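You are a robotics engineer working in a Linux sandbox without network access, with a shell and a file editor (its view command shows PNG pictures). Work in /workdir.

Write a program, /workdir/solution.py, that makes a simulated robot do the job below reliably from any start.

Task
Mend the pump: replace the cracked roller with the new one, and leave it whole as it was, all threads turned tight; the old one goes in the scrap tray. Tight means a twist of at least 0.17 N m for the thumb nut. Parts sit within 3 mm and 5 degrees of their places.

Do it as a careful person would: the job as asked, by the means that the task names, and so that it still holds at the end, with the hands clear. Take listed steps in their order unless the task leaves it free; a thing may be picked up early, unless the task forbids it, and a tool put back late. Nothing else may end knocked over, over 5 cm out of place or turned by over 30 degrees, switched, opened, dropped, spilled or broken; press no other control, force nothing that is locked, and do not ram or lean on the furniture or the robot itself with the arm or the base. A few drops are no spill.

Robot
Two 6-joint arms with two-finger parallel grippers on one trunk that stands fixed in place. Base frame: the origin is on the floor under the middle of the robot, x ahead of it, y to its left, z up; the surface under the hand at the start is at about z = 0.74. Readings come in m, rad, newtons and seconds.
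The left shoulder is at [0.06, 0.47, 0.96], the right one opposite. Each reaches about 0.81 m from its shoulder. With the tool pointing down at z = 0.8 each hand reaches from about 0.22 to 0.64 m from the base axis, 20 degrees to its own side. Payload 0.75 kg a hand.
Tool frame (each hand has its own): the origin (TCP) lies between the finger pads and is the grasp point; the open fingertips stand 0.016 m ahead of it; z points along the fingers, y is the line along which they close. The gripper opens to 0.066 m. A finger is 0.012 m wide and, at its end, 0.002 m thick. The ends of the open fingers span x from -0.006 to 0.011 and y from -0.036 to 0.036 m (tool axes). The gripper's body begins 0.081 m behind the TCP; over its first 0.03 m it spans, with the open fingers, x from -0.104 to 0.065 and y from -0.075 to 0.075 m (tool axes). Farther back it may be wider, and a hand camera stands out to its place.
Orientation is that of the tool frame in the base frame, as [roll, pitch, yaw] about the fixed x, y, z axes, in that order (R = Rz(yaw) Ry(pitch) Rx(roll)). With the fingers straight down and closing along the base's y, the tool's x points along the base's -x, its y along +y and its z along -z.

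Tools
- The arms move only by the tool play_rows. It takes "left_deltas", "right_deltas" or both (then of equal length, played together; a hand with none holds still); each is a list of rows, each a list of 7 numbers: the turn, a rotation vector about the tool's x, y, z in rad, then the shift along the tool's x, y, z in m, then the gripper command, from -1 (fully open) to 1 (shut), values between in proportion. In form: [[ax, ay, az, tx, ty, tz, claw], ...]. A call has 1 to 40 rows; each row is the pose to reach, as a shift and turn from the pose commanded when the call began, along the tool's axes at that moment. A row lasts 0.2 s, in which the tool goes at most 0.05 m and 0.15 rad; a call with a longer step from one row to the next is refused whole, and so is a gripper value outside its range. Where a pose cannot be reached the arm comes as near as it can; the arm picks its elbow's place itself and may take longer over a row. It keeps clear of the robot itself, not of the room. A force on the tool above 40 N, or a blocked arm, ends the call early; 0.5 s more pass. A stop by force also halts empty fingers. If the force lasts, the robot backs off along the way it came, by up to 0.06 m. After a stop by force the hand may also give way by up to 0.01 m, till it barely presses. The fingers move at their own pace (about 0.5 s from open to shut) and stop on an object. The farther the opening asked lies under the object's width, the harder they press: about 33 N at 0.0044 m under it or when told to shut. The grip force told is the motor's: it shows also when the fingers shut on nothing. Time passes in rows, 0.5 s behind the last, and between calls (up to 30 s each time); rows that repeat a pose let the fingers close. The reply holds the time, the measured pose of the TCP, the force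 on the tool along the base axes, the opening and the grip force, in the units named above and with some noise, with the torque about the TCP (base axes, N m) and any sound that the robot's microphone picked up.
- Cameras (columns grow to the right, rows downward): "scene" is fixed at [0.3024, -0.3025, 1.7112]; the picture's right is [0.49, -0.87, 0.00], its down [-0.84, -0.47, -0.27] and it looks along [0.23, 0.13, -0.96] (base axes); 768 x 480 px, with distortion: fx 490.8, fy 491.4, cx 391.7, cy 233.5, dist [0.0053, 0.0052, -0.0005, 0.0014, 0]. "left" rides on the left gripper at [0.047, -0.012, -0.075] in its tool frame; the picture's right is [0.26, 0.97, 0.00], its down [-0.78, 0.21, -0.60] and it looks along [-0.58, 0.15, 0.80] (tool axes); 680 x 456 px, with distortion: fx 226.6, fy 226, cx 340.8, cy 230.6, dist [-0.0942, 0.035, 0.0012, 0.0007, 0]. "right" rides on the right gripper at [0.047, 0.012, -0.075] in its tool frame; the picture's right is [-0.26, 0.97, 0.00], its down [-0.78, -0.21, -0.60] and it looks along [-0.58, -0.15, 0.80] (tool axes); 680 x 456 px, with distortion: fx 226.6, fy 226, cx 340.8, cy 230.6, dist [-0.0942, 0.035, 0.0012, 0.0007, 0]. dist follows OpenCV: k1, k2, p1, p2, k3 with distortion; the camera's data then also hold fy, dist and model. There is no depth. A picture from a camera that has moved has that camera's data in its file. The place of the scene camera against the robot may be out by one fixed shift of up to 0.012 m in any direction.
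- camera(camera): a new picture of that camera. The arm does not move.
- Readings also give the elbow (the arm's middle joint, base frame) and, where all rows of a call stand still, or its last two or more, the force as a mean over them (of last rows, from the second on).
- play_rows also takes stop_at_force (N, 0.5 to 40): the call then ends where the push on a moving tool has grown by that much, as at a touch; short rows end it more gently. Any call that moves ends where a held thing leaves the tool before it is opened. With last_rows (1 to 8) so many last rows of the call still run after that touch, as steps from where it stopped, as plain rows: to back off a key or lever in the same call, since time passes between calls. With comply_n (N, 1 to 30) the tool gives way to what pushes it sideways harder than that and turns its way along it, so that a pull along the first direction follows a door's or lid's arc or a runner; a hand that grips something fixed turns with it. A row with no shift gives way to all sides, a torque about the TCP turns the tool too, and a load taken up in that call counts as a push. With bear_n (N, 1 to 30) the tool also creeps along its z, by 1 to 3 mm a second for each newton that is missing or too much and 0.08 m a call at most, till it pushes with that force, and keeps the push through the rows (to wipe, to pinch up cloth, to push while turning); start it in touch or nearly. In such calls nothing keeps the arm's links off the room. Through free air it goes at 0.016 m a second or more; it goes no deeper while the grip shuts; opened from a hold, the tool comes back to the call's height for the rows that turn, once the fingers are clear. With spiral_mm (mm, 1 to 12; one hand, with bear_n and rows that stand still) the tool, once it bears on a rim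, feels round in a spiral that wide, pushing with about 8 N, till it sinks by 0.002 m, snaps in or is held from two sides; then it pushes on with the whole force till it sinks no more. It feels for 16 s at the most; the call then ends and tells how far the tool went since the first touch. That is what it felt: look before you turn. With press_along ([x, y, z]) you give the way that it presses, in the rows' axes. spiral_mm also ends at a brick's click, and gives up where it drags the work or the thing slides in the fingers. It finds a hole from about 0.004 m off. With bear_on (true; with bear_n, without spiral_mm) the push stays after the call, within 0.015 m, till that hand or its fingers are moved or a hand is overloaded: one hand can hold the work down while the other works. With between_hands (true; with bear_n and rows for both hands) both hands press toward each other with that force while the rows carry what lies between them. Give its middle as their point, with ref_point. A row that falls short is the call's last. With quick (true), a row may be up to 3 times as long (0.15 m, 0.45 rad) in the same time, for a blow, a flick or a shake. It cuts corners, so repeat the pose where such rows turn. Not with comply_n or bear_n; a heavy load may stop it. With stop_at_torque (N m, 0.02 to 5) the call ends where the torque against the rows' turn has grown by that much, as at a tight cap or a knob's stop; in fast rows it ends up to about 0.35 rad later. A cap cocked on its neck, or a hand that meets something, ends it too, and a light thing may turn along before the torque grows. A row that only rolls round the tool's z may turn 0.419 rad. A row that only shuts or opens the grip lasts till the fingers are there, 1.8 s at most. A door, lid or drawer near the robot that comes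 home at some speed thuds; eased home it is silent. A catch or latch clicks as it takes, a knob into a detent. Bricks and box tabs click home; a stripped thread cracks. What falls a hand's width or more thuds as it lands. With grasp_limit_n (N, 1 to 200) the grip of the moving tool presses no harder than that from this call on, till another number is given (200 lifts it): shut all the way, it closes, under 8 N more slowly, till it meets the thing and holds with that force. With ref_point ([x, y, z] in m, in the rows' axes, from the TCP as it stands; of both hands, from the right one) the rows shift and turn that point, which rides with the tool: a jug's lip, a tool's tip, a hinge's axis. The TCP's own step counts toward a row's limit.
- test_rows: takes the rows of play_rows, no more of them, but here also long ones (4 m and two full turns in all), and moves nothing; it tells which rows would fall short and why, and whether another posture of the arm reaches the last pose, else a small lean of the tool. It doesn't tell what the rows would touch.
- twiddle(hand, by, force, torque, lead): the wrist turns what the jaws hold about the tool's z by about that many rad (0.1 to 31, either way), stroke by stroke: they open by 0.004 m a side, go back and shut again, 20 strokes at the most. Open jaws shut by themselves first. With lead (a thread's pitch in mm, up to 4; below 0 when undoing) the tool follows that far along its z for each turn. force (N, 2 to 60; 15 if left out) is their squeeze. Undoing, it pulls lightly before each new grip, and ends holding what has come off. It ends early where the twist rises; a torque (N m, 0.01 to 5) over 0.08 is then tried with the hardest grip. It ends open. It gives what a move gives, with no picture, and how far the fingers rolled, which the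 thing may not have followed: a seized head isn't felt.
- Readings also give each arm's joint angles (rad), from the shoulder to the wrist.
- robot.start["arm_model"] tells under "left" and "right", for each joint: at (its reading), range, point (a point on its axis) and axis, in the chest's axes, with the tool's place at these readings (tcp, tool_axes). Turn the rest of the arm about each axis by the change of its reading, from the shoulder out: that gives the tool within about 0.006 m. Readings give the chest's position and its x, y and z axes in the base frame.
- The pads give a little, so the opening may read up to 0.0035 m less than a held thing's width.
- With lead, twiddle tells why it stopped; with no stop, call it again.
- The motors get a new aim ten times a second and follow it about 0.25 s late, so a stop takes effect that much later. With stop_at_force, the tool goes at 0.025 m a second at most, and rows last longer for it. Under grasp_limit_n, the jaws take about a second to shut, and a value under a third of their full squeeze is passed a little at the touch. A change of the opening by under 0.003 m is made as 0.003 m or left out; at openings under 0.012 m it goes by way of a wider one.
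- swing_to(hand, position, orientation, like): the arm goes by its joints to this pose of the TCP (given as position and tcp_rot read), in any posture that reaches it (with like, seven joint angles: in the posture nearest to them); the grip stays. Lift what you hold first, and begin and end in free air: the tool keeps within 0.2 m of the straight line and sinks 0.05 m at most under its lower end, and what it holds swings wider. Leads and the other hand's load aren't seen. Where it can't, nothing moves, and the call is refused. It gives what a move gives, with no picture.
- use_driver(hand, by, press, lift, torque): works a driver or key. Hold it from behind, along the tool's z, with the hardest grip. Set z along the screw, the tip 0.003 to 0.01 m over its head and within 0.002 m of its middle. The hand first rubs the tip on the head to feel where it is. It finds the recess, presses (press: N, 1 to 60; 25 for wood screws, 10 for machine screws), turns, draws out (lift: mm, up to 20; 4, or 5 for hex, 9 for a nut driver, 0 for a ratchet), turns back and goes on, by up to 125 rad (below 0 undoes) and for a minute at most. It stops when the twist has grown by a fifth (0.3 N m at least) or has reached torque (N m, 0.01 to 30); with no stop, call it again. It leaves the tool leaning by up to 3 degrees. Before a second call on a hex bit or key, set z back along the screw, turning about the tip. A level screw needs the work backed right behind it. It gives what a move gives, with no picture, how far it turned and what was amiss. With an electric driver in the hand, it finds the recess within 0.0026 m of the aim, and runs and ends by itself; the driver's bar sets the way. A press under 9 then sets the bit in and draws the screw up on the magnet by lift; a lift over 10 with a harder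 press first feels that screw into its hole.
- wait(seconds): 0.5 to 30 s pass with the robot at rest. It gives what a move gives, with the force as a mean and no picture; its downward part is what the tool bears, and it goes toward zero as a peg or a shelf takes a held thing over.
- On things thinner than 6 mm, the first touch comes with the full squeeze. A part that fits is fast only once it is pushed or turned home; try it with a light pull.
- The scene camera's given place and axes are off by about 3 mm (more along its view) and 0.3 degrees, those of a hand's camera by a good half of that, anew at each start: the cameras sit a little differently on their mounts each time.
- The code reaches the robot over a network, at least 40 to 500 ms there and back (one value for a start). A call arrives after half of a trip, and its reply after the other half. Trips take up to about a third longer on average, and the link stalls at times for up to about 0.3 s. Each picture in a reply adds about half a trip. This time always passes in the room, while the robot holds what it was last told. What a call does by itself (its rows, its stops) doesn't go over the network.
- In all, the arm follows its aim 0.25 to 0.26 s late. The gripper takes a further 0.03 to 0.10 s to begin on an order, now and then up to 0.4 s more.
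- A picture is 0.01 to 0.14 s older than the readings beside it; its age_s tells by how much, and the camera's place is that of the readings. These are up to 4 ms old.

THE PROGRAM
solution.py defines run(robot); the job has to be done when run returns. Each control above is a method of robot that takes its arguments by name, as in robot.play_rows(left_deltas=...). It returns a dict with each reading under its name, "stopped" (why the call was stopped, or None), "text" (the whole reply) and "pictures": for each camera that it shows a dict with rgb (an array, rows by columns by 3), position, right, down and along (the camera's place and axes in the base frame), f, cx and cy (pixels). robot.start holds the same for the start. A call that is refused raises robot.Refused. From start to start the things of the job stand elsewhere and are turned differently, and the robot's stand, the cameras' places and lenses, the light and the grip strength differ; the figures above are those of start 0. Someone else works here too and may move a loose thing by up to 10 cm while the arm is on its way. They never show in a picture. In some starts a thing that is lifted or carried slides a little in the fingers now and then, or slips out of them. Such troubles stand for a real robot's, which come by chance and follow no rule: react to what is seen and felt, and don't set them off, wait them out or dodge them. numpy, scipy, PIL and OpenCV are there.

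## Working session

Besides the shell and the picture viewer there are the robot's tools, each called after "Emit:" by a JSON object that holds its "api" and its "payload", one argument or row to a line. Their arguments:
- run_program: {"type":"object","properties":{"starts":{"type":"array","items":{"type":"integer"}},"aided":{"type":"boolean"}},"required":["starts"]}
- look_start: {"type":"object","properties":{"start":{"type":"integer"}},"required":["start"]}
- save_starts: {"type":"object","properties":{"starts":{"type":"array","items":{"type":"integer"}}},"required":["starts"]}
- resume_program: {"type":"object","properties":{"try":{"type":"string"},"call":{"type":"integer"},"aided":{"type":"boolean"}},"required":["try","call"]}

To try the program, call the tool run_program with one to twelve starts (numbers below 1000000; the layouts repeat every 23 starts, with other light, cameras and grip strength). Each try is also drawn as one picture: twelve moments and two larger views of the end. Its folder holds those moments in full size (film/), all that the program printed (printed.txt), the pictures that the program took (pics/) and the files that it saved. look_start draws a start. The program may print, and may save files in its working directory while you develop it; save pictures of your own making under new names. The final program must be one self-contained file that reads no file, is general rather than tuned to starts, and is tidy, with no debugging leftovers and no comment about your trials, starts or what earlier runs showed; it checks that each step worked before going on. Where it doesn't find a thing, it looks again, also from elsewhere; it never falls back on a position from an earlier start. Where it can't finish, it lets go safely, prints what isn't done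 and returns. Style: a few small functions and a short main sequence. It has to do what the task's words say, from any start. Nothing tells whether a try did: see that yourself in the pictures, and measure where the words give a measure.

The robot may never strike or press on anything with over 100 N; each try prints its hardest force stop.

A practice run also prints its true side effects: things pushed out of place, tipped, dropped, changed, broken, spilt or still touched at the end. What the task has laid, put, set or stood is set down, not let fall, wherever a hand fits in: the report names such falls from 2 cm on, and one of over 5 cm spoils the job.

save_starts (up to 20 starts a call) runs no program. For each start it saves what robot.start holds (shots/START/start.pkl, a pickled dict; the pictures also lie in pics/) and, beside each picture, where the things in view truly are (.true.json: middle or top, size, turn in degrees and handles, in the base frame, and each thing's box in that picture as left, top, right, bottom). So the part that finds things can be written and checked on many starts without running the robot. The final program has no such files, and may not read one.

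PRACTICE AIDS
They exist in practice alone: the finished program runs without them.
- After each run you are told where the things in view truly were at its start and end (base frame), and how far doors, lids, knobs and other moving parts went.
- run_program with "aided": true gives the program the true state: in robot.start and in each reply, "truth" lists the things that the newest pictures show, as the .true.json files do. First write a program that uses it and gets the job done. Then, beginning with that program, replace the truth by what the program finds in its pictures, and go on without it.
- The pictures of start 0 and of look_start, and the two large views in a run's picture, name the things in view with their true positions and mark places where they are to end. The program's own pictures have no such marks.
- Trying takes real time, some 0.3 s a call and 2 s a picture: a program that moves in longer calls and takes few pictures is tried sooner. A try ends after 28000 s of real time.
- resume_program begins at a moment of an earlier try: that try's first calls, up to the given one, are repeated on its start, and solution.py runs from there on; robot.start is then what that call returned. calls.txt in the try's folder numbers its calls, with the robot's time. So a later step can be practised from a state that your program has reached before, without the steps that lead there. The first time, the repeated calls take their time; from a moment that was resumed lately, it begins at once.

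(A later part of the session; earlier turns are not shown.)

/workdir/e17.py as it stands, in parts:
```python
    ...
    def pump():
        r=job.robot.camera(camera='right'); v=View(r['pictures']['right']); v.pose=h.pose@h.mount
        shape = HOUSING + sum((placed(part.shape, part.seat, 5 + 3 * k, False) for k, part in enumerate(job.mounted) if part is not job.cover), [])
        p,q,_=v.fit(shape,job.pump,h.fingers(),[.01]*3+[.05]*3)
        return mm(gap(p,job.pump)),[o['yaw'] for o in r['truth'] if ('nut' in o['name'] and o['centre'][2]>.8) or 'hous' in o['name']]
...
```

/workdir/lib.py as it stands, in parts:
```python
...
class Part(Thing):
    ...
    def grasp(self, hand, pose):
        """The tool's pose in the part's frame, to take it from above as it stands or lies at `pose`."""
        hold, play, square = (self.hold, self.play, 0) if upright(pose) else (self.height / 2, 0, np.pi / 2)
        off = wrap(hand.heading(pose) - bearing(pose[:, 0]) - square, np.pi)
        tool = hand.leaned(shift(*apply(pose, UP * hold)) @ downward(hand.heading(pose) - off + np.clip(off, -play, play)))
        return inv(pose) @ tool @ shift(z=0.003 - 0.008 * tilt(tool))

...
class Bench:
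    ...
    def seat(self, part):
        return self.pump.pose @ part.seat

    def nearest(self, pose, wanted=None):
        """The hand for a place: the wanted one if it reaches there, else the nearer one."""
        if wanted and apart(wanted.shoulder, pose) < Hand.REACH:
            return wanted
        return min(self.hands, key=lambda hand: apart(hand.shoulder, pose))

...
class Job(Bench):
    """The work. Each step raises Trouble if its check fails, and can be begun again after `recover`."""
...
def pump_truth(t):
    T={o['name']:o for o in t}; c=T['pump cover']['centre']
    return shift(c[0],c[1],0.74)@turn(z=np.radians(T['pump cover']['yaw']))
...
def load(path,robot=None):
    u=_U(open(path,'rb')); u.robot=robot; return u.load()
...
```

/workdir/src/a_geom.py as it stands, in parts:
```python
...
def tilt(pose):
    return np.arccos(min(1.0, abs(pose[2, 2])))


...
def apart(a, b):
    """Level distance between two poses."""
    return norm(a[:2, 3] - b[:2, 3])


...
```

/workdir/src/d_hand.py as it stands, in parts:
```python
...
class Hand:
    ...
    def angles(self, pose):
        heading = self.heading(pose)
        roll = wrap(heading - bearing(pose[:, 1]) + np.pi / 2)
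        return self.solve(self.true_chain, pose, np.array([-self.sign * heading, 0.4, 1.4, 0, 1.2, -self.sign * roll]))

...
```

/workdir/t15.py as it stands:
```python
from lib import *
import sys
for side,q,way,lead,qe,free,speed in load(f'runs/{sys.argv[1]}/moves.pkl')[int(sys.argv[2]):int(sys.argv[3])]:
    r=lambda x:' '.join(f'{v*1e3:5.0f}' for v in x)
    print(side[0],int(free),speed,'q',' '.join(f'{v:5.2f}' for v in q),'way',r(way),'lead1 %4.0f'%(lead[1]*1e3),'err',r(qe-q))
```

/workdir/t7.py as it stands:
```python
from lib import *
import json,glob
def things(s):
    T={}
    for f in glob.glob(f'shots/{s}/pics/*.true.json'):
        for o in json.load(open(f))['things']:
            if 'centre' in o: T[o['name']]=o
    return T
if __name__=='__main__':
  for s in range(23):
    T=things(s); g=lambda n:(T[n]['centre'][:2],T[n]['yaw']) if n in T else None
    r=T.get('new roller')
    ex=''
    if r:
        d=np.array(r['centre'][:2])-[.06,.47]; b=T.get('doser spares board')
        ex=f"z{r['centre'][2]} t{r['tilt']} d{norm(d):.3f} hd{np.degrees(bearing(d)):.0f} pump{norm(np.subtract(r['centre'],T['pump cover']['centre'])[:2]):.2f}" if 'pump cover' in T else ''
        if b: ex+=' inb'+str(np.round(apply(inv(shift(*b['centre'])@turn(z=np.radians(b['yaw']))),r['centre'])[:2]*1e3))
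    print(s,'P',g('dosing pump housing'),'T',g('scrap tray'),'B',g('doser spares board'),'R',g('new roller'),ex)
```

```bash
cd /workdir; cat > v.sh <<'E'
#!/bin/bash
# v.sh run from to : condensed log between checkpoints
sed -n "/CHECKPOINT $2 /,/CHECKPOINT $3 /p" /workdir/runs/$1/printed.txt | grep -v "^   T " | sed -E 's/(miss|press) (\[[^]]*\])\[[^]]*\]/\1 \2/; s/ M \[[^]]*\]//; s/; the commanded pose is now the measured one//; s/ +/ /g; s/\[ /[/g; s/ \[\]$//' | awk '{ if ($1=="miss") printf "%s", substr($0,6); else printf "\n%s", $0 }' | cut -c1-230
E
chmod +x v.sh; ./v.sh 032_start0 6 14
```

```text
== CHECKPOINT 6 call 216 t 512.1
 sight [-0.5 0.7 0.2][-0.1 0. -0. ] 0.96 chi 0
brown [0.6763 -0.0083]
== CHECKPOINT 7 call 218 t 519.9
 sight [0.4 -0.5 -0.3][-0.1 0. 0. ] 0.97 chi 1 [0.6 2.5 -20.5] [-1.9 -0.5 0. ] [3.1 1.5 3.6] [1.1 0.3 4.9] [0.8 0.8 5.3] [0.8 0.2 2. ]
gripped t 538.1 p [534.3 -155.2 819.6] op 0.0205 F [0.6 0.1 0.3] gf 32.6
 measure cracked roller [0.4 -0.4 0.2][0.2 0.4 0.3] 0.63
 find scrap tray 1 0.96 [526.3 -374.2 734.5][-0. -0. 88.5]
 measure cracked roller [0. 0.2 -0.5][-0.1 -0.5 -0.2] 0.77
down t 555.2 p [530.1 -371.1 756.6] op 0.0205 F [10.2 1.5 4. ] gf 33.5
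[4. 2.9 -1.1][0.3 -1.4 -0.2]
 measure cracked roller [0.2 0.1 0.9][0.1 -0.3 -0.2] 0.84
== CHECKPOINT 8 call 237 t 560.1
 find new roller 3 0.97 [331.5 1.9 738.6][-0. -0. 89.8]
 measure new roller [-0.6 -0. 1.1][0. -0. 0.1] 0.87 [2.3 1.1 -23.6] [-1.5 -1.6 0.5] [0.7 -0.8 0.5] [0.2 -0.9 0.5]
gripped t 581.7 p [330.7 2.8 756.4] op 0.0205 F [-5.8 -9.4 -0.2] gf 32.7
 measure new roller [-0.1 0.5 0.4][0.2 -0.1 0. ] 0.67
 sight [0.1 -0. 0.4][-0.1 0.1 -0.1] 0.97 chi 0
 measure new roller [-0.1 -0. 0.2][-0.2 -0. -0.1] 0.71 [1.5 0.2 2. ] [0. -0.1 2. ]
 press [0. -0.1 -40. ] [4.3 2.3 1.3]
 press [0.2 0.4 -23. ] [-5.8 -4.3 -3.8]
 press [-0.1 -0.2 -11.5] [7.5 6.8 0.9]
 press [-0.1 -0. -3.4] [15.1 9.9 7.2]
 press [-0.1 -0.2 -3.4] [-10.9 -7.9 2.6]
 press [-0.2 -0.2 -3.2] [-19.3 -13.3 9.4]
Trouble: stopped in row 5 (right hand): the force on the tool passed its limit at 40 N (the readings are from after the stop).
trouble t 609.1 p [534.8 -154.3 825.5] op 0.0205 F [1. 1.2 3.7] gf 32.3 ['stops so far: 1, the hardest at 40 N', 'stopped in row 5 (right hand): the force on the tool passed its limit at 40 N (the readings are from after the stop)
 measure new roller [-0.2 -0.2 0.4][-0. -0. -0.] 0.74
down t 626.8 p [412.1 -288.5 755.8] op 0.0205 F [-3.8 -1.9 8.9] gf 32.7 ['stops so far: 1, the hardest at 40 N']
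[1.6 0.8 0.1][0.1 -0. -0.2]
 measure new roller [0.1 -0.3 -0.1][-0.2 -0.2 -0.1] 0.73
 find pump 4 0.89 [541.6 -139.9 741.9][-0. 0. 63.3]
PUMP [541.6 -139.9 740. ][0. 0. 63.3]
 find new roller 2 1.0 [411.8 -289.6 739. ][-0. 0. 58.6]
 measure new roller [-0.2 0.5 0.9][-0.1 -0.3 0.1] 0.79 [-2.3 -1.3 -25.3] [-0.1 -0. -0.9]
gripped t 654.2 p [412.2 -288.8 757.9] op 0.0205 F [2.6 0.3 0.4] gf 32.6 ['stops so far: 1, the hardest at 40 N']
 measure new roller [0.9 0.1 -0.6][-0.1 -0. -0. ] 0.66
 sight [-0.1 0.2 -0. ][-0. 0. 0.2] 0.97 chi 1
 measure new roller [-0.5 -0.1 0.5][-0. 0.1 0.1] 0.77 [1.3 -0.3 1.2] [0.5 -0.3 1.3] [0.3 -0.4 1.2] [-0.1 0.2 1.2]
 press [-0. 0.3 -40.8] [-13.7 -7.6 -2.8]
 press [-0.7 -0.2 -28.6] [-3.1 -2. -0.4]
 press [0.4 0.4 -14.8] [-0.7 0.2 0.4]
 press [0.2 -0. -2.1] [12. 7.2 2.4]
 press [0.3 -0.2 -0.5] [6.4 4.2 4.2]
 press [0.2 -0.1 -0.4] [-8.8 -4.5 2.3]
 sight [-0. -0.2 -0.4][0.1 -0. 0.2] 0.96 chi 1
 measure new roller [-0. -0.2 -0.5][-0.2 2.1 0.1] 0.69
 sight [0.1 -0. 0.2][0. 0.1 0. ] 0.97 chi 0
 measure new roller [-0.1 0.1 0.4][-0. -0.2 0. ] 0.78
== CHECKPOINT 9 call 293 t 688.6
 find bridge 2 0.94 [354.5 -441.2 738. ][-0. -0. 4.7]
 measure bridge [-0.6 0.5 2. ][-0.2 -0.1 -0.1] 0.96 [-3.9 -1.4 -23.1] [0.7 0.5 -0.7]
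gripped t 706.2 p [353.7 -441.8 745.4] op 0.015 F [2.2 0.7 -0.1] gf 33.1 ['stops so far: 1, the hardest at 40 N']
 measure bridge [0. -1.3 -0.4][-0.2 -0.1 0. ] 0.87
 sight [-0. 0.8 -0.8][0.1 0. -0. ] 0.97 chi 4
 measure bridge [0.1 -0.1 -0. ][0. -0.3 0.2] 0.92 [-0. -0.6 -0.9] [2.8 2.3 2.1] [0.7 0.1 3.6] [0.3 0.5 1.9] [0.5 -0. 3.6] [0.7 0.6 4.3]
 press [0.8 -0.5 -10.8] [16.9 12.6 1.6]
 press [-1. -1.2 -1.6] [-13. -8.4 -3.4]
 press [-0.2 -0.7 0.1] [8.4 6.1 1. ]
 press [0.6 -0.2 -0.8] [-6.3 -4.2 -3. ]
 sight [-0.1 -0.8 0.3][-0.2 0.1 0. ] 0.97 chi 3
 measure bridge [0.1 0.1 -0.2][-0. -0.2 -0. ] 0.98
 sight [-0.4 0.1 -0.1][-0.1 -0.1 0. ] 0.97 chi 0
 measure bridge [0.1 -0.7 -0. ][0. -0.2 -1. ] 0.95
== CHECKPOINT 10 call 317 t 742.7
 find cover 4 0.88 [290. -148.4 739.4][0. 0. 55.5]
 measure cover [-0.1 0.2 0.7][-0.3 0.3 -0.2] 0.85 [-1.7 -1.5 -28.7] [0.4 -1. -0.7] [0.6 -0.5 -0.6]
gripped t 762.7 p [290.2 -147.5 782.6] op 0.0112 F [3.5 5.3 0.2] gf 33.1 ['stops so far: 1, the hardest at 40 N']
 measure cover [0.4 -0.3 0. ][-0.4 -0.4 -0.6] 0.87
 sight [-0. 0.2 0.3][-0. -0.1 0. ] 0.97 chi 0
 measure cover [0.5 0.1 0. ][-0. -0.3 -0.2] 0.72 [1.1 0.8 2. ] [-2.1 -3.2 -1.1] [-0.4 -0.1 -0.9] [0.6 0.8 -1.1] [0.5 0.1 -1.3] [-0.1 0.2 -1.3]
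 press [-0.3 0.5 -22.3] [-6. -3.8 -2.2]
 press [0.2 -0.2 -5.5] [6.2 4.4 -1.6]
 press [0.2 0.3 -0.5] [9.9 5.6 8.8]
 press [-0. -0.1 -0.5] [0.5 -0.5 2.3]
 sight [0.1 0. 0. ][-0. -0.1 -0. ] 0.97 chi 0
 measure cover [0.4 0.4 0.1][0. -0.1 -0.2] 0.63
 sight [-0.3 0.1 0.1][-0. 0. 0.1] 0.94 chi 0
 measure cover [0.7 0.7 -0.1][-0.1 -0. 0.1] 0.6
== CHECKPOINT 11 call 341 t 796.6
 find thumb nut 4 1.0 [337.7 -276.5 739. ][-0. -0. 134.4]
 measure thumb nut [0. 0. 0.1][0. -0. -0.] 0.0
Trouble: the thumb nut is not where it should be.
trouble t 809.9 p [338.9 -275.4 777.7] op 0.0389 F [-1.8 -1.2 -2.3] gf 0.1 ['stops so far: 1, the hardest at 40 N']
 find pump 4 0.84 [541.5 -139.9 742. ][-0. 0. 63.2]
PUMP [541.5 -139.9 740. ][0. 0. 63.2]
 find thumb nut 4 1.0 [274.1 -295.5 738.7][-0. -0. 83.3]
 measure thumb nut [0.1 -0.2 2.4][-0. -0. -0.] 1.0 [-1.8 -2.9 -24.1] [0.7 0.6 -0.5]
gripped t 844.8 p [273.7 -295.9 752.1] op 0.0235 F [2.4 3.1 0. ] gf 33.3 ['stops so far: 1, the hardest at 40 N']
 measure thumb nut [-0.4 -0.2 0.3][-0. -0. 0.1] 1.0
 sight [0.4 0.2 0.3][0.3 -0. -0. ] 0.97 chi 1
 measure thumb nut [0.6 0.5 0.1][-0. 0.1 -0.1] 0.96 [0.3 1.7 2. ] [-0.2 0.4 2. ]
 press [-0.1 0.4 -9. ] [11. 9.2 2.8]
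 press [1.2 0.2 -1.7] [-13.9 -9.6 2.9]
 press [1.2 0.2 -1.8] [-28.3 -19.5 -1.2]
 sight [-0.2 -0.6 -0. ][0.1 0. 0.2] 0.93 chi 1
 measure thumb nut [-0.2 -0.1 0.2][-0. -0. 0.1] 1.0
 sight [0. 0.1 -0.7][0.1 0.1 0.1] 0.97 chi 2
 measure thumb nut [-1. -0.6 1.8][0. -0. -0.1] 1.0
== CHECKPOINT 12 call 370 t 870.2
 sight [0.2 -0.1 0.5][0.1 0. 0.1] 0.95 chi 1 [3.2 -0.1 -18.5] [-1.4 -0.7 -2.3] [-2.7 -3.2 -3.7] [2.3 1.6 5.6] [-1.7 -0.8 0.5] [-0.9 -0.4 -0.3]
 measure thumb nut [-0.6 -0.7 1.2][0.1 -0. -0. ] 1.0 [-1.5 -2.1 -1.3] [1.4 2.2 2.4] [-1.8 -2.3 -1.3] [0.3 0.8 0.5]
stroke 0.5 twist 0.13 t 896.0 p [567.5 -85.9 869.7] op 0.0246 F [-2.5 -0.9 -0.1] gf 8.2 ['stops so far: 1, the hardest at 40 N']
 measure thumb nut [0.5 1.3 -0.2][0. -0. -0.] 0.95 [2.2 2. 0.9] [1.8 1.2 5.9] [-1.6 -1.7 -5.6] [-1.6 -1.2 -5.7] [0.2 1.1 1.1]
stroke 2.8 twist 0.02 t 913.4 p [568.4 -85.5 869.3] op 0.0249 F [9.3 6.5 5.9] gf 7.2 ['stops so far: 1, the hardest at 40 N']
 measure thumb nut [0.3 0.3 1. ][-0. 0. 0.] 0.9
stroke 2.8 twist 0.07 t 924.8 p [569.3 -84.5 868.9] op 0.0244 F [11.5 10.1 4.5] gf 7.6 ['stops so far: 1, the hardest at 40 N']
 measure thumb nut [-0.1 -0.6 -2.4][0. 0. -0.] 0.85
stroke 2.8 twist 0.03 t 935.6 p [568.6 -85.3 866. ] op 0.0246 F [15.4 11.5 4.2] gf 9.3 ['stops so far: 1, the hardest at 40 N']
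 measure thumb nut [-0. 0.2 -1.4][-0. -0.1 -0. ] 0.86
stroke 2.8 twist 0.06 t 945.8 p [568.9 -84.6 869.1] op 0.0244 F [4.8 3.6 1.5] gf 7.3 ['stops so far: 1, the hardest at 40 N']
 measure thumb nut [-0.1 -0.2 -0.7][-0. -0.1 0.1] 0.87 [0.1 1.2 -2.3] [0.1 -1. -0.3]
stroke 2.8 twist -0.03 t 957.7 p [569.5 -84. 867. ] op 0.0246 F [13.8 10.5 7.1] gf 6.9 ['stops so far: 1, the hardest at 40 N']
 measure thumb nut [0.2 0.3 -0.6][-0. -0. -0.] 0.86
stroke 2.7 twist -0.03 t 967.9 p [577.4 -97.5 866.8] op 0.0004 F [5.7 3.1 2.1] gf 0.1 ['stops so far: 1, the hardest at 40 N', 'stopped in row 11 (right hand): the held thing left the tool']
Trouble: the fingers lost the thumb nut.
trouble t 967.9 p [577.4 -97.5 866.8] op 0.0004 F [5.7 3.1 2.1] gf 0.1 ['stops so far: 1, the hardest at 40 N', 'stopped in row 11 (right hand): the held thing left the tool']
 find pump 4 0.83 [542.1 -138.6 741.7][-0. 0. 63.1]
PUMP [542.1 -138.6 740. ][0. 0. 63.1]
 sight [0.1 0.5 0.1][0.2 0.1 -0.2] 0.94 chi 2 [1.4 0.6 -18.9] [-0.2 -0.4 -1.7]
 measure thumb nut [-1.1 -0.1 1.3][0.1 -0.1 -0. ] 0.99 [-0.8 -1.7 -0.8] [-0.9 -1.5 -4.3] [0.8 1.7 5.8] [1.7 0.7 7. ] [0.6 0.9 6.1] [1.3 0. 5. ]
stroke 0.5 twist 0.10 t 1009.5 p [569.1 -83.7 863.3] op 0.0249 F [-1.3 0.3 0.1] gf 9.5 ['stops so far: 1, the hardest at 40 N']
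 measure thumb nut [0.9 0.7 0.1][-0. -0.1 -0.1] 0.94
stroke 2.7 twist 0.02 t 1029.0 p [568.4 -78.3 874.2] op 0.0 F [-4.2 -4.4 -0.9] gf 26.0 ['stops so far: 1, the hardest at 40 N', 'stopped in row 39 (right hand): the held thing left the tool']
Trouble: the fingers lost the thumb nut.
trouble t 1029.0 p [568.4 -78.3 874.2] op 0.0 F [-4.2 -4.4 -0.9] gf 26.0 ['stops so far: 1, the hardest at 40 N', 'stopped in row 39 (right hand): the held thing left the tool']
Not done: turn it tight; set a thumb nut on; turn it tight; check the scrap tray.
```

```bash
cd /workdir && python t15.py 032_start0 0 999 | tail -36 | cut -c1-150
```

```text
r 1 0.12 q  0.61 -0.04  2.02  0.00  1.16 -0.04 way   644   162  -177     5     1    -4 lead1  -15 err     2    11    -7     3     5    -5
r 1 0.12 q  0.70  0.09  2.65 -0.02  0.09 -0.01 way     0    94     0    -9   -82     9 lead1  -18 err     3    -1    -8     7     3    -8
r 1 0.04 q  0.70  0.20  2.64 -1.82  0.01  1.79 way     0   110     0 -1812   -83  1815 lead1  -18 err     0    -4     1   975     2  -972
r 0 0.04 q  0.70  0.10  2.64 -0.05  0.10  0.03 way     0   -96     0   793    91  -793 lead1  -17 err    -0    -2     9    -3    -2     4
r 1 0.12 q  0.65  0.84  0.83 -0.00  1.14 -0.03 way     0    33     0     0   -10    -0 lead1  -17 err     1    -0    10     3    -2    -0
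r 1 0.04 q  0.65  0.88  0.77 -0.00  1.20 -0.03 way    -1    44   -71    -4    59    -1 lead1  -17 err    -2     4    -2    -1     7    -1
r 1 0.04 q  0.65  0.88  0.76  0.00  1.20 -0.03 way     0    -3     0     6    -5    -1 lead1  -18 err     0     3     0    -2    -1     1
r 0 0.04 q  0.65  0.91  0.76  0.00  1.19 -0.03 way     0    20     0     2   -10    -0 lead1  -19 err    -0   -11     7     3     3    -5
r 0 0.04 q  0.65  0.90  0.77  0.00  1.19 -0.04 way     0     8     0    -3    -9     0 lead1  -19 err     1    -8    -2     1    11    -2
r 1 0.04 q  0.65  0.85  0.75  0.00  1.21 -0.04 way     0   -49     0    -0    18     0 lead1  -19 err    -1    21    19     0    -2    -0
r 1 0.12 q  0.65  0.84  0.81  0.00  1.16 -0.03 way     0    33     0     0    -9    -0 lead1  -23 err     4    -1    22    -1   -12     6
r 1 0.04 q  0.66  0.87  0.83 -0.01  1.13 -0.03 way     0    32     0   -10   -26     0 lead1  -22 err    -0    -7     8    -1   -14    -0
r 1 0.04 q  0.66  0.86  0.84 -0.01  1.12 -0.03 way     0     3     0     2     6     0 lead1  -20 err     0     9   -26     4     7    -0
r 1 0.04 q  0.66  0.88  0.81 -0.01  1.14 -0.03 way     0     4     0    -5    19     0 lead1  -23 err    -0    -0    17     1    -6    -0
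r 1 0.04 q  0.66  0.87  0.83 -0.01  1.13 -0.03 way     0    -8     0    -1   -10     0 lead1  -23 err     0     4    -4    -2    -6    -0
r 1 0.04 q  0.66  0.87  0.83 -0.01  1.13 -0.03 way     0    -1     0     2     9     0 lead1  -24 err    -0     1    -5    -0     0    -1
r 1 0.04 q  0.66  0.87  0.81 -0.01  1.15 -0.49 way     0    -1     0    -4    12    -2 lead1  -24 err    -0     1     9    -3     2    -3
r 1 0.04 q  0.66  0.87  0.82 -0.01  1.14 -0.49 way     0    -3     0     4   -11     3 lead1  -24 err     0     3    -9     3    -5     1
r 1 0.04 q  0.66  0.87  0.81 -0.01  1.15 -0.49 way     0    -2     0    -4    14    -1 lead1  -25 err     0     1     3    -3    -1     1
r 1 0.04 q  0.66  0.88  0.81 -0.01  1.14 -2.80 way     0     2     0     1   -15    -6 lead1  -25 err    -0    -1    18     2   -10    -1
r 1 0.04 q  0.66  0.87  0.83 -0.01  1.12 -2.80 way     0    -9     0    -1    -7     1 lead1  -25 err     0    -8    -0     0    -7    -0
r 1 0.04 q  0.66  0.87  0.83 -0.01  1.12 -2.80 way     0     8     0    -2     8     1 lead1  -23 err    -0    -3   -10    -0     4    -1
r 1 0.04 q  0.66  0.87  0.82 -0.01  1.13 -2.80 way     0     8     0     0     6     1 lead1  -22 err    -2     2    -2     3     5    -0
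r 1 0.04 q  0.66  0.88  0.82 -0.01  1.13 -2.80 way     0     4     0     5    -6    -7 lead1  -22 err     0    -1     2     4    -4    -3
r 0 0.04 q  0.64  0.81  0.81 -0.03  1.17 -1.48 way     0   -66     0    -0    24    -1 lead1  -22 err    -0   -14    11     1    -5    -6
r 1 0.12 q  0.64  0.78  0.80 -0.02  1.20 -1.49 way    -0   -14   -30     0    34    -1 lead1  -22 err    -0   -19     3     4    -4    -9
r 1 0.12 q  0.65  0.85  0.80  0.00  1.16 -0.03 way     0    33     0     0   -10    -0 lead1  -18 err    -0     5     9    -0    -3     2
r 1 0.04 q  0.65  0.89  0.81 -0.00  1.13 -0.03 way     0    32     0    -2   -21    -4 lead1  -20 err     0    -5     5    -0    -5    -3
r 1 0.04 q  0.66  0.88  0.82 -0.01  1.14 -0.50 way     0    -1     0    -4     9     0 lead1  -18 err    -0     1   -12     4     6    -7
r 1 0.04 q  0.66  0.89  0.81 -0.01  1.15 -0.50 way     0     6     0    -3     5     7 lead1  -18 err    -1    10    -3    -1     7    -2
r 1 0.04 q  0.66  0.89  0.80 -0.00  1.15 -0.50 way     0    -9     0     4    -4     1 lead1  -21 err     1     9     3     0     0     6
r 1 0.04 q  0.66  0.89  0.81 -0.01  1.15 -0.50 way     0   -11     0    -3    -3    -4 lead1  -24 err    -0     9     2    -1    -1    -2
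r 1 0.04 q  0.66  0.88  0.81 -0.00  1.14 -0.50 way     0   -10     0     2    -0     1 lead1  -27 err     0     4     9     4    -7    -1
r 1 0.04 q  0.66  0.88  0.82 -0.00  1.14 -0.50 way     0    -8     0    -4    -1     1 lead1  -28 err    -0     4    -1    -2    -4    -1
r 0 0.04 q  0.66  0.81  0.80  0.00  1.16  2.70 way     0   -65     0    -0    22     0 lead1  -29 err     5   -17    -8    -6    10     4
r 1 0.12 q  0.67  0.79  0.78 -0.00  1.18  2.70 way    -0    -0    -7     0     7    -0 lead1  -29 err     0    -1   -14    -0     9    -0
```

```bash
cd /workdir && ./v.sh 032_start1 7 14 | cut -c1-180
```

```text
== CHECKPOINT 7 call 201 t 443.0
 sight [-3.9 -0.6 -2. ][-1.1 -1.7 1.8] 0.99 chi 2
 sight [0.2 -0.2 -0.1][-0. -0.1 -0. ] 0.94 chi 0 [0.3 0.5 -23. ] [0.6 0.3 1.3]
gripped t 460.0 p [416.7 35.1 823.7] op 0.0207 F [-6.4 -8.8 0.2] gf 32.6
 measure cracked roller [0.5 0.3 -0.2][-0. 0.2 -0. ] 0.74
 find scrap tray 1 0.95 [524.2 -241.7 737.4][0. -0. 93.2]
 measure cracked roller [-0. 0.1 0.1][0. 0.3 -0. ] 0.68
down t 476.0 p [525.1 -242.3 761.1] op 0.0207 F [-1.6 -1.1 1.2] gf 33.1
[1.9 -0.3 -0.7][0.2 -0.2 -0.1]
 measure cracked roller [-0.2 -0.5 -0.2][-0.2 -0.2 0. ] 0.91
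== CHECKPOINT 8 call 218 t 479.6
 find new roller 1 0.95 [564.6 356.8 739.6][0. -0. 90.4]
 measure new roller [0.6 0.4 -0.5][-0.3 2.3 0. ] 0.74 [1.5 0.6 -23.1] [0.8 -0.6 0. ]
gripped t 494.4 p [565.2 357.9 756.1] op 0.0207 F [3.9 -1.6 0.2] gf 32.5
 measure new roller [0.1 0.8 0.6][0.1 -0. 0. ] 0.56
 sight [-0. 0. -0.2][-0.1 0. 0. ] 0.96 chi 0
 measure new roller [0.1 -0. 0.9][-2.8 -0. 0.1] 0.74 [-0. -0.2 -0.5]
 press [0. -0.2 -42.5] [-6.7 9.6 -2.2]
 press [0.7 0.2 -31.1] [1.6 -2.1 2.7]
 press [-0.2 -0.9 -20.4] [-8.7 11.8 -1.3]
 press [0.3 -0.6 -8.7] [-9.5 14.8 -2.4]
 press [-0.3 -0.4 0. ] [-14.5 20. -0.2]
 press [-0.5 -0.2 0.1] [10.5 -12.5 8. ]
 sight [-0.1 -0.1 -0. ][0.1 0. 0. ] 0.94 chi 0
 measure new roller [-0.1 -0.1 0.1][-0.4 -0.1 0.1] 0.76
 sight [0. -0.2 -0.2][0.1 0. 0. ] 0.94 chi 0
 measure new roller [0.3 0.2 0.6][-0. 0.1 -0.1] 0.8
== CHECKPOINT 9 call 239 t 520.0
 find bridge 2 0.84 [292.4 195.2 738.3][0. -0. 128.3]
 measure bridge [1.1 0.3 -0.8][-0.1 0.1 -0.3] 0.84 [-0.3 1.8 -28.7] [0.1 1.3 -2. ] [0.5 -0.1 -2.2] [-0. 0.1 -2.1] [0. 0.2 -2.1] [0. 0.2 -2.1]
gripped t 542.3 p [292.6 193.9 743.7] op 0.0148 F [-2.6 1. 6.8] gf 33.4
 measure bridge [-2.2 0.6 2.3][-0.1 -0.3 0.1] 1.0
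 sight [0.2 0.1 0.4][0. 0.3 -0.2] 0.97 chi 1
 measure bridge [0. 0.3 1. ][0.1 0. 0.2] 0.82 [0.4 -1. 4.6] [1. -0.1 3.1] [0. -0.1 3.4] [-0.1 -0.5 2.5] [0.1 -0.2 0.1]
 press [0.1 -0.2 -13.9] [6.2 -6.1 0.4]
 press [0.1 0.1 -0.6] [2.7 -4.1 1. ]
 press [-0.2 0.6 -0.6] [-8.8 9.4 0.4]
 sight [0.4 0.1 0.2][0. 0.2 0. ] 0.94 chi 1
 measure bridge [0.1 0.1 0.2][-0.2 0. -0.2] 0.83
 sight [-0.2 0.7 0.1][0. -0.2 0.1] 0.98 chi 2
 measure bridge [0.5 -0.7 0.6][-0.2 0. -0. ] 0.89
== CHECKPOINT 10 call 265 t 568.5
 find cover 2 0.89 [392.2 479.5 739.3][-0. -0. 0.4]
 measure cover [-0.2 0.2 1.6][-0.1 0.6 0.2] 0.9 [-0.6 0.8 -21.9] [-0. 1.1 0.6] [-0. 1.1 0.6] [0.1 -0.9 0.5]
gripped t 588.9 p [392.2 480.9 781.7] op 0.0112 F [0.3 0.1 0.7] gf 33.3
 measure cover [0.2 1.5 0.5][0.1 -0.1 0.1] 0.93
 sight [-0.4 -0.6 -0.3][-0.1 -0.1 -0. ] 0.97 chi 1
 measure cover [0.1 -0.4 0. ][-0.3 -0.2 -0. ] 0.56 [1. -0.8 2.8] [-1.3 1.6 1.2] [-0.8 0.3 1.6] [0.3 -0.1 2.7] [0.8 0.4 2.1] [0. -0.9 2.1]
 press [-0.2 1.5 -21.5] [-7.1 8.8 -3.2]
 press [-0.4 -0.2 -8.6] [-11.5 12.2 -5.2]
 press [-0.3 0.2 -0.3] [-6.3 6.6 -0.1]
 press [-0.3 0.3 -0.3] [2.7 -2.9 4.4]
 sight [-0. -0.1 0.1][0.1 -0.1 -0.1] 0.96 chi 0
 measure cover [0.3 -0.5 -0.1][-0.6 -0.2 -0.1] 0.38
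 sight [0.1 0.3 0.1][-0.1 -0.1 -0. ] 0.96 chi 0
 measure cover [0.6 -0.9 0.5][-0.3 0.1 0.1] 0.43
== CHECKPOINT 11 call 291 t 622.0
 find thumb nut 2 1.0 [335. 279.4 739. ][-0. -0. 143.4]
 measure thumb nut [0. -0. 0.][0. 0. 0.] 0.0
Trouble: the thumb nut is not where it should be.
trouble t 634.0 p [337.3 278.4 773.8] op 0.0389 F [3.1 -1.8 -2.7] gf 0.1
 find pump 4 0.93 [429. 49.6 743.7][-0.1 0.1 46.6]
PUMP [429. 49.6 740. ][0. 0. 46.6]
 find thumb nut 2 1.0 [261.4 235.6 738.1][-0. 0. 32.]
 measure thumb nut [1. 0.4 2.1][-0.1 0. -0. ] 0.96 [0. 2.4 -24.3] [0.9 -0.1 -0.3]
gripped t 662.9 p [262. 235.8 748.6] op 0.0235 F [5.5 -4.9 1.4] gf 32.7
 measure thumb nut [-0.1 -0.5 0.6][0. 0. 0.] 1.0
 sight [-0.5 2.4 0.3][0.2 -0.1 1.6] 0.88 chi 57
 measure thumb nut [-0.1 0.1 0.2][0. 0. 0.] 0.98 [0.1 -0.9 0.5] [0.6 1. -0.3] [0.6 1. -0.3] [0.9 -0.8 -0.8] [-1.1 -0.2 -1. ] [0.2 -0.3 -0.7]
 press [0.2 -0.3 -11.7] [-5.4 5.2 -1.8]
 press [-0.9 0.3 -0.4] [0.9 0.4 1.9]
 press [-0.9 0.3 -0.4] [1.4 0.4 3.4]
 sight [-1. 0.5 0.1][-0.2 -0.3 0.5] 0.88 chi 5
 measure thumb nut [-0.1 0. 0.2][-0. 0. -0.1] 0.98
 sight [-0.5 0.2 0.2][-0.1 -0.3 0.3] 0.89 chi 2
 measure thumb nut [0.5 -0.3 0.2][0. 0. 0.] 0.96
== CHECKPOINT 12 call 324 t 689.9
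 sight [-0.5 0.5 0.5][-0.1 -0.4 0.2] 0.9 chi 1 [1. 0.6 -22.1] [0.9 -1.1 3.1] [0.2 -0.2 3. ] [0.3 -0.5 2. ]
 measure thumb nut [0.3 0. 0.3][0. 0.1 0.2] 0.96
stroke 0.5 twist -0.00 t 703.0 p [471. 94.8 863. ] op 0.0241 F [-11. 10.6 0.6] gf 8.9
 measure thumb nut [-0.6 -1.5 -0.1][0. -0.1 0. ] 0.98
stroke 2.8 twist 0.05 t 711.5 p [468.8 95.1 862.2] op 0.0241 F [-0.8 0.2 0.2] gf 8.6
 measure thumb nut [-0.5 2. -0.4][-0. 0. 0.1] 0.98
stroke 2.8 twist 0.07 t 720.7 p [470.8 94.4 862.6] op 0.0241 F [5.9 -5.9 -0.2] gf 8.6
 measure thumb nut [-0.3 0.2 -1. ][-0. 0. 0.] 0.93
stroke 2.8 twist 0.03 t 729.9 p [470.8 94.5 862.7] op 0.0241 F [-11.9 11.7 -2.4] gf 8.4
 measure thumb nut [0.4 -0.1 -1.1][-0. -0. -0.2] 0.93
stroke 2.8 twist 0.05 t 738.9 p [469.5 95.7 861.2] op 0.0241 F [-8.2 7.7 -1.7] gf 9.4
 measure thumb nut [-0.3 0.7 -0. ][-0. -0. -0.] 0.94
stroke 2.8 twist 0.04 t 748.2 p [470.8 95.5 862.3] op 0.0241 F [-15.9 14. -4.7] gf 9.1
 measure thumb nut [0.2 0.1 -1.8][-0. 0. -0.1] 0.96 [-0.6 0.2 -2.6] [0. 0.2 -2.8] [-0.6 0.6 -1.6]
stroke 2.7 twist 0.05 t 767.8 p [471. 95.1 861.7] op 0.0238 F [-8.8 7.6 -0.1] gf 15.9
 measure thumb nut [0.3 0.2 -0.5][-0. 0. 0.1] 0.94
stroke 2.7 twist -0.19 t 782.5 p [471.4 95.8 860.9] op 0.0238 F [-9.2 9. 0.5] gf 16.2 ['stopped in row 27 (left hand): the torque grew by the amount asked']
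 measure thumb nut [0.9 1.1 -0.4][-0. 0. -0.1] 0.93
stroke 0.08 twist 0.30 t 788.1 p [471.1 96.6 861.3] op 0.0235 F [3.2 -2.9 -3.4] gf 32.6
 measure thumb nut [-0.1 0.1 0.1][0. 0. -0.2] 0.95
stroke 0.08 twist 0.33 t 791.5 p [471. 96.7 861.3] op 0.0235 F [1.1 -2.4 -0.3] gf 32.4
 sight [-0.2 -2.8 0.5][-0.1 -0.3 -0.9] 0.88 chi 32
 measure thumb nut [0.1 0.5 0. ][0. -0. 0.] 1.0
== CHECKPOINT 13 call 367 t 798.7
 find thumb nut 1 1.0 [365.5 345.5 739.1][-0. -0. 157.]
 measure thumb nut [-0.3 1.3 1.8][0. 0. 0.1] 0.94 [-3. 2.6 -26.9] [-0.4 1.2 -0.7] [-0.6 -0.8 -0.4] [0.9 -0.4 -0.4]
gripped t 815.0 p [364.4 347.1 749.9] op 0.0235 F [-2.4 1.3 -0.3] gf 32.6
 measure thumb nut [-0.2 0.2 0.5][-0. 0. 0.1] 1.0
 sight [-0.3 -0.2 0. ][-0.1 -0.3 -0.4] 0.87 chi 4
 measure thumb nut [-0.1 0.1 0.2][-0. -0. 0.1] 0.89 [1.2 -0.2 0.8] [1. -0.3 0.8] [1. -0.3 0.8] [-1.7 0.6 1.2] [0.7 -0.7 1.5] [0.5 -0.3 1.4]
 press [0.4 -0.2 -9.6] [-2.8 3.3 0.8]
 press [-0.3 -0.1 -0.5] [8.2 -13.6 10.3]
 press [-0.2 -0.2 -0.5] [-9.9 14.6 3.3]
 sight [-0.4 0.3 0.2][-0.1 -0.2 -0.2] 0.91 chi 1
 measure thumb nut [-0.1 0. 0.1][-0. -0. 0.1] 0.95
 sight [-0.5 -0. -0.2][-0.1 -0.2 -0.1] 0.88 chi 0
 measure thumb nut [0.1 0.2 0.6][-0. 0. -0.1] 0.94
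== CHECKPOINT 14 call 392 t 843.8
```

```bash
cd /workdir && cat > t17.py <<'E'
from t7 import *
class R: pass
for s in range(23):
    r=R(); r.start=pickle.load(open(f'shots/{s}/start.pkl','rb')); j=Job(r); T=things(s)
    if 'pump cover' not in T: continue
    j.pump.pose=pump_truth(T.values()); h=j.nearest(j.pump.pose); out=f'{s} {h.side[0]} {apart(h.shoulder,j.pump.pose):.3f}'
    for n in j.nuts+[j.cover]:
        for hh in (h,[x for x in j.hands if x is not h][0]):
            P=j.seat(n)@n.grasp(hh,j.seat(n)); out+=f'  {np.degrees(tilt(P)):4.0f} e{hh.angles(P)[2]:.2f}'
        out+=' |'
    print(out)
print(h.limits)
E
python t17.py
```

```text
0 r 0.578     0 e1.16    57 e0.05 |    18 e0.82    50 e0.73 |     6 e0.92    57 e0.66 |
1 l 0.563     4 e0.92     6 e0.90 |     2 e0.93    33 e0.70 |     2 e0.93    19 e0.80 |
2 r 0.580     0 e1.16    55 e0.75 |    19 e0.81    37 e0.71 |     6 e0.91    45 e0.73 |
3 l 0.586    19 e0.78    22 e0.75 |     0 e1.10    41 e0.72 |     7 e0.90    30 e0.72 |
4 r 0.515     0 e1.56    54 e0.74 |     5 e0.90    38 e0.71 |     0 e1.23    45 e0.72 |
5 r 0.567     0 e1.28    26 e0.73 |    17 e0.82    27 e0.71 |     3 e0.93    26 e0.73 |
6 r 0.569     0 e1.27    30 e0.72 |    17 e0.81    28 e0.72 |     3 e0.91    28 e0.72 |
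7 l 0.574    18 e0.80    32 e0.71 |     0 e1.22    28 e0.73 |     5 e0.91    29 e0.71 |
8 r 0.578     0 e1.03    40 e0.73 |    14 e0.82    14 e0.84 |     6 e0.91    25 e0.75 |
9 r 0.557     0 e1.03    49 e0.73 |     6 e0.91    16 e0.83 |     1 e0.95    29 e0.70 |
10 l 0.555     1 e0.95     5 e0.90 |     2 e0.92    31 e0.71 |     1 e0.95    17 e0.81 |
11 r 0.582     0 e1.17    49 e0.73 |    19 e0.79    36 e0.70 |     6 e0.89    41 e0.73 |
12 r 0.596     0 e1.04    57 e0.69 |    22 e0.76    41 e0.73 |    10 e0.88    48 e0.73 |
13 r 0.576     5 e0.92    45 e0.73 |     7 e0.89    13 e0.85 |     5 e0.91    26 e0.72 |
14 r 0.567     0 e1.21    42 e0.71 |    15 e0.84    21 e0.78 |     3 e0.93    29 e0.71 |
15 r 0.601     0 e1.04    19 e0.79 |    23 e0.75     7 e0.90 |    10 e0.86    12 e0.84 |
16 r 0.561     0 e1.30    42 e0.71 |    14 e0.83    26 e0.73 |     2 e0.94    33 e0.70 |
17 r 0.549     0 e1.38    33 e0.71 |    12 e0.84    20 e0.78 |     0 e0.98    25 e0.73 |
18 r 0.542     4 e0.93    43 e0.71 |     0 e1.19    17 e0.82 |     0 e1.04    28 e0.71 |
19 r 0.540     0 e1.43     8 e0.90 |    10 e0.87     4 e0.93 |     0 e1.06     5 e0.92 |
20 r 0.582     0 e1.11    29 e0.70 |    18 e0.81     9 e0.87 |     6 e0.90    18 e0.79 |
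21 r 0.569     0 e1.21    26 e0.73 |    15 e0.83    40 e0.71 |     3 e0.92    32 e0.70 |
22 r 0.589     0 e1.06    57 e0.69 |    20 e0.80    36 e0.71 |     8 e0.88    46 e0.74 |
[[-3.0543  3.0543]
 [-1.8151  1.2217]
 [ 0.0349  3.1067]
 [-3.0543  3.0543]
 [-1.8326  2.1991]
 [-3.0543  3.0543]]
```

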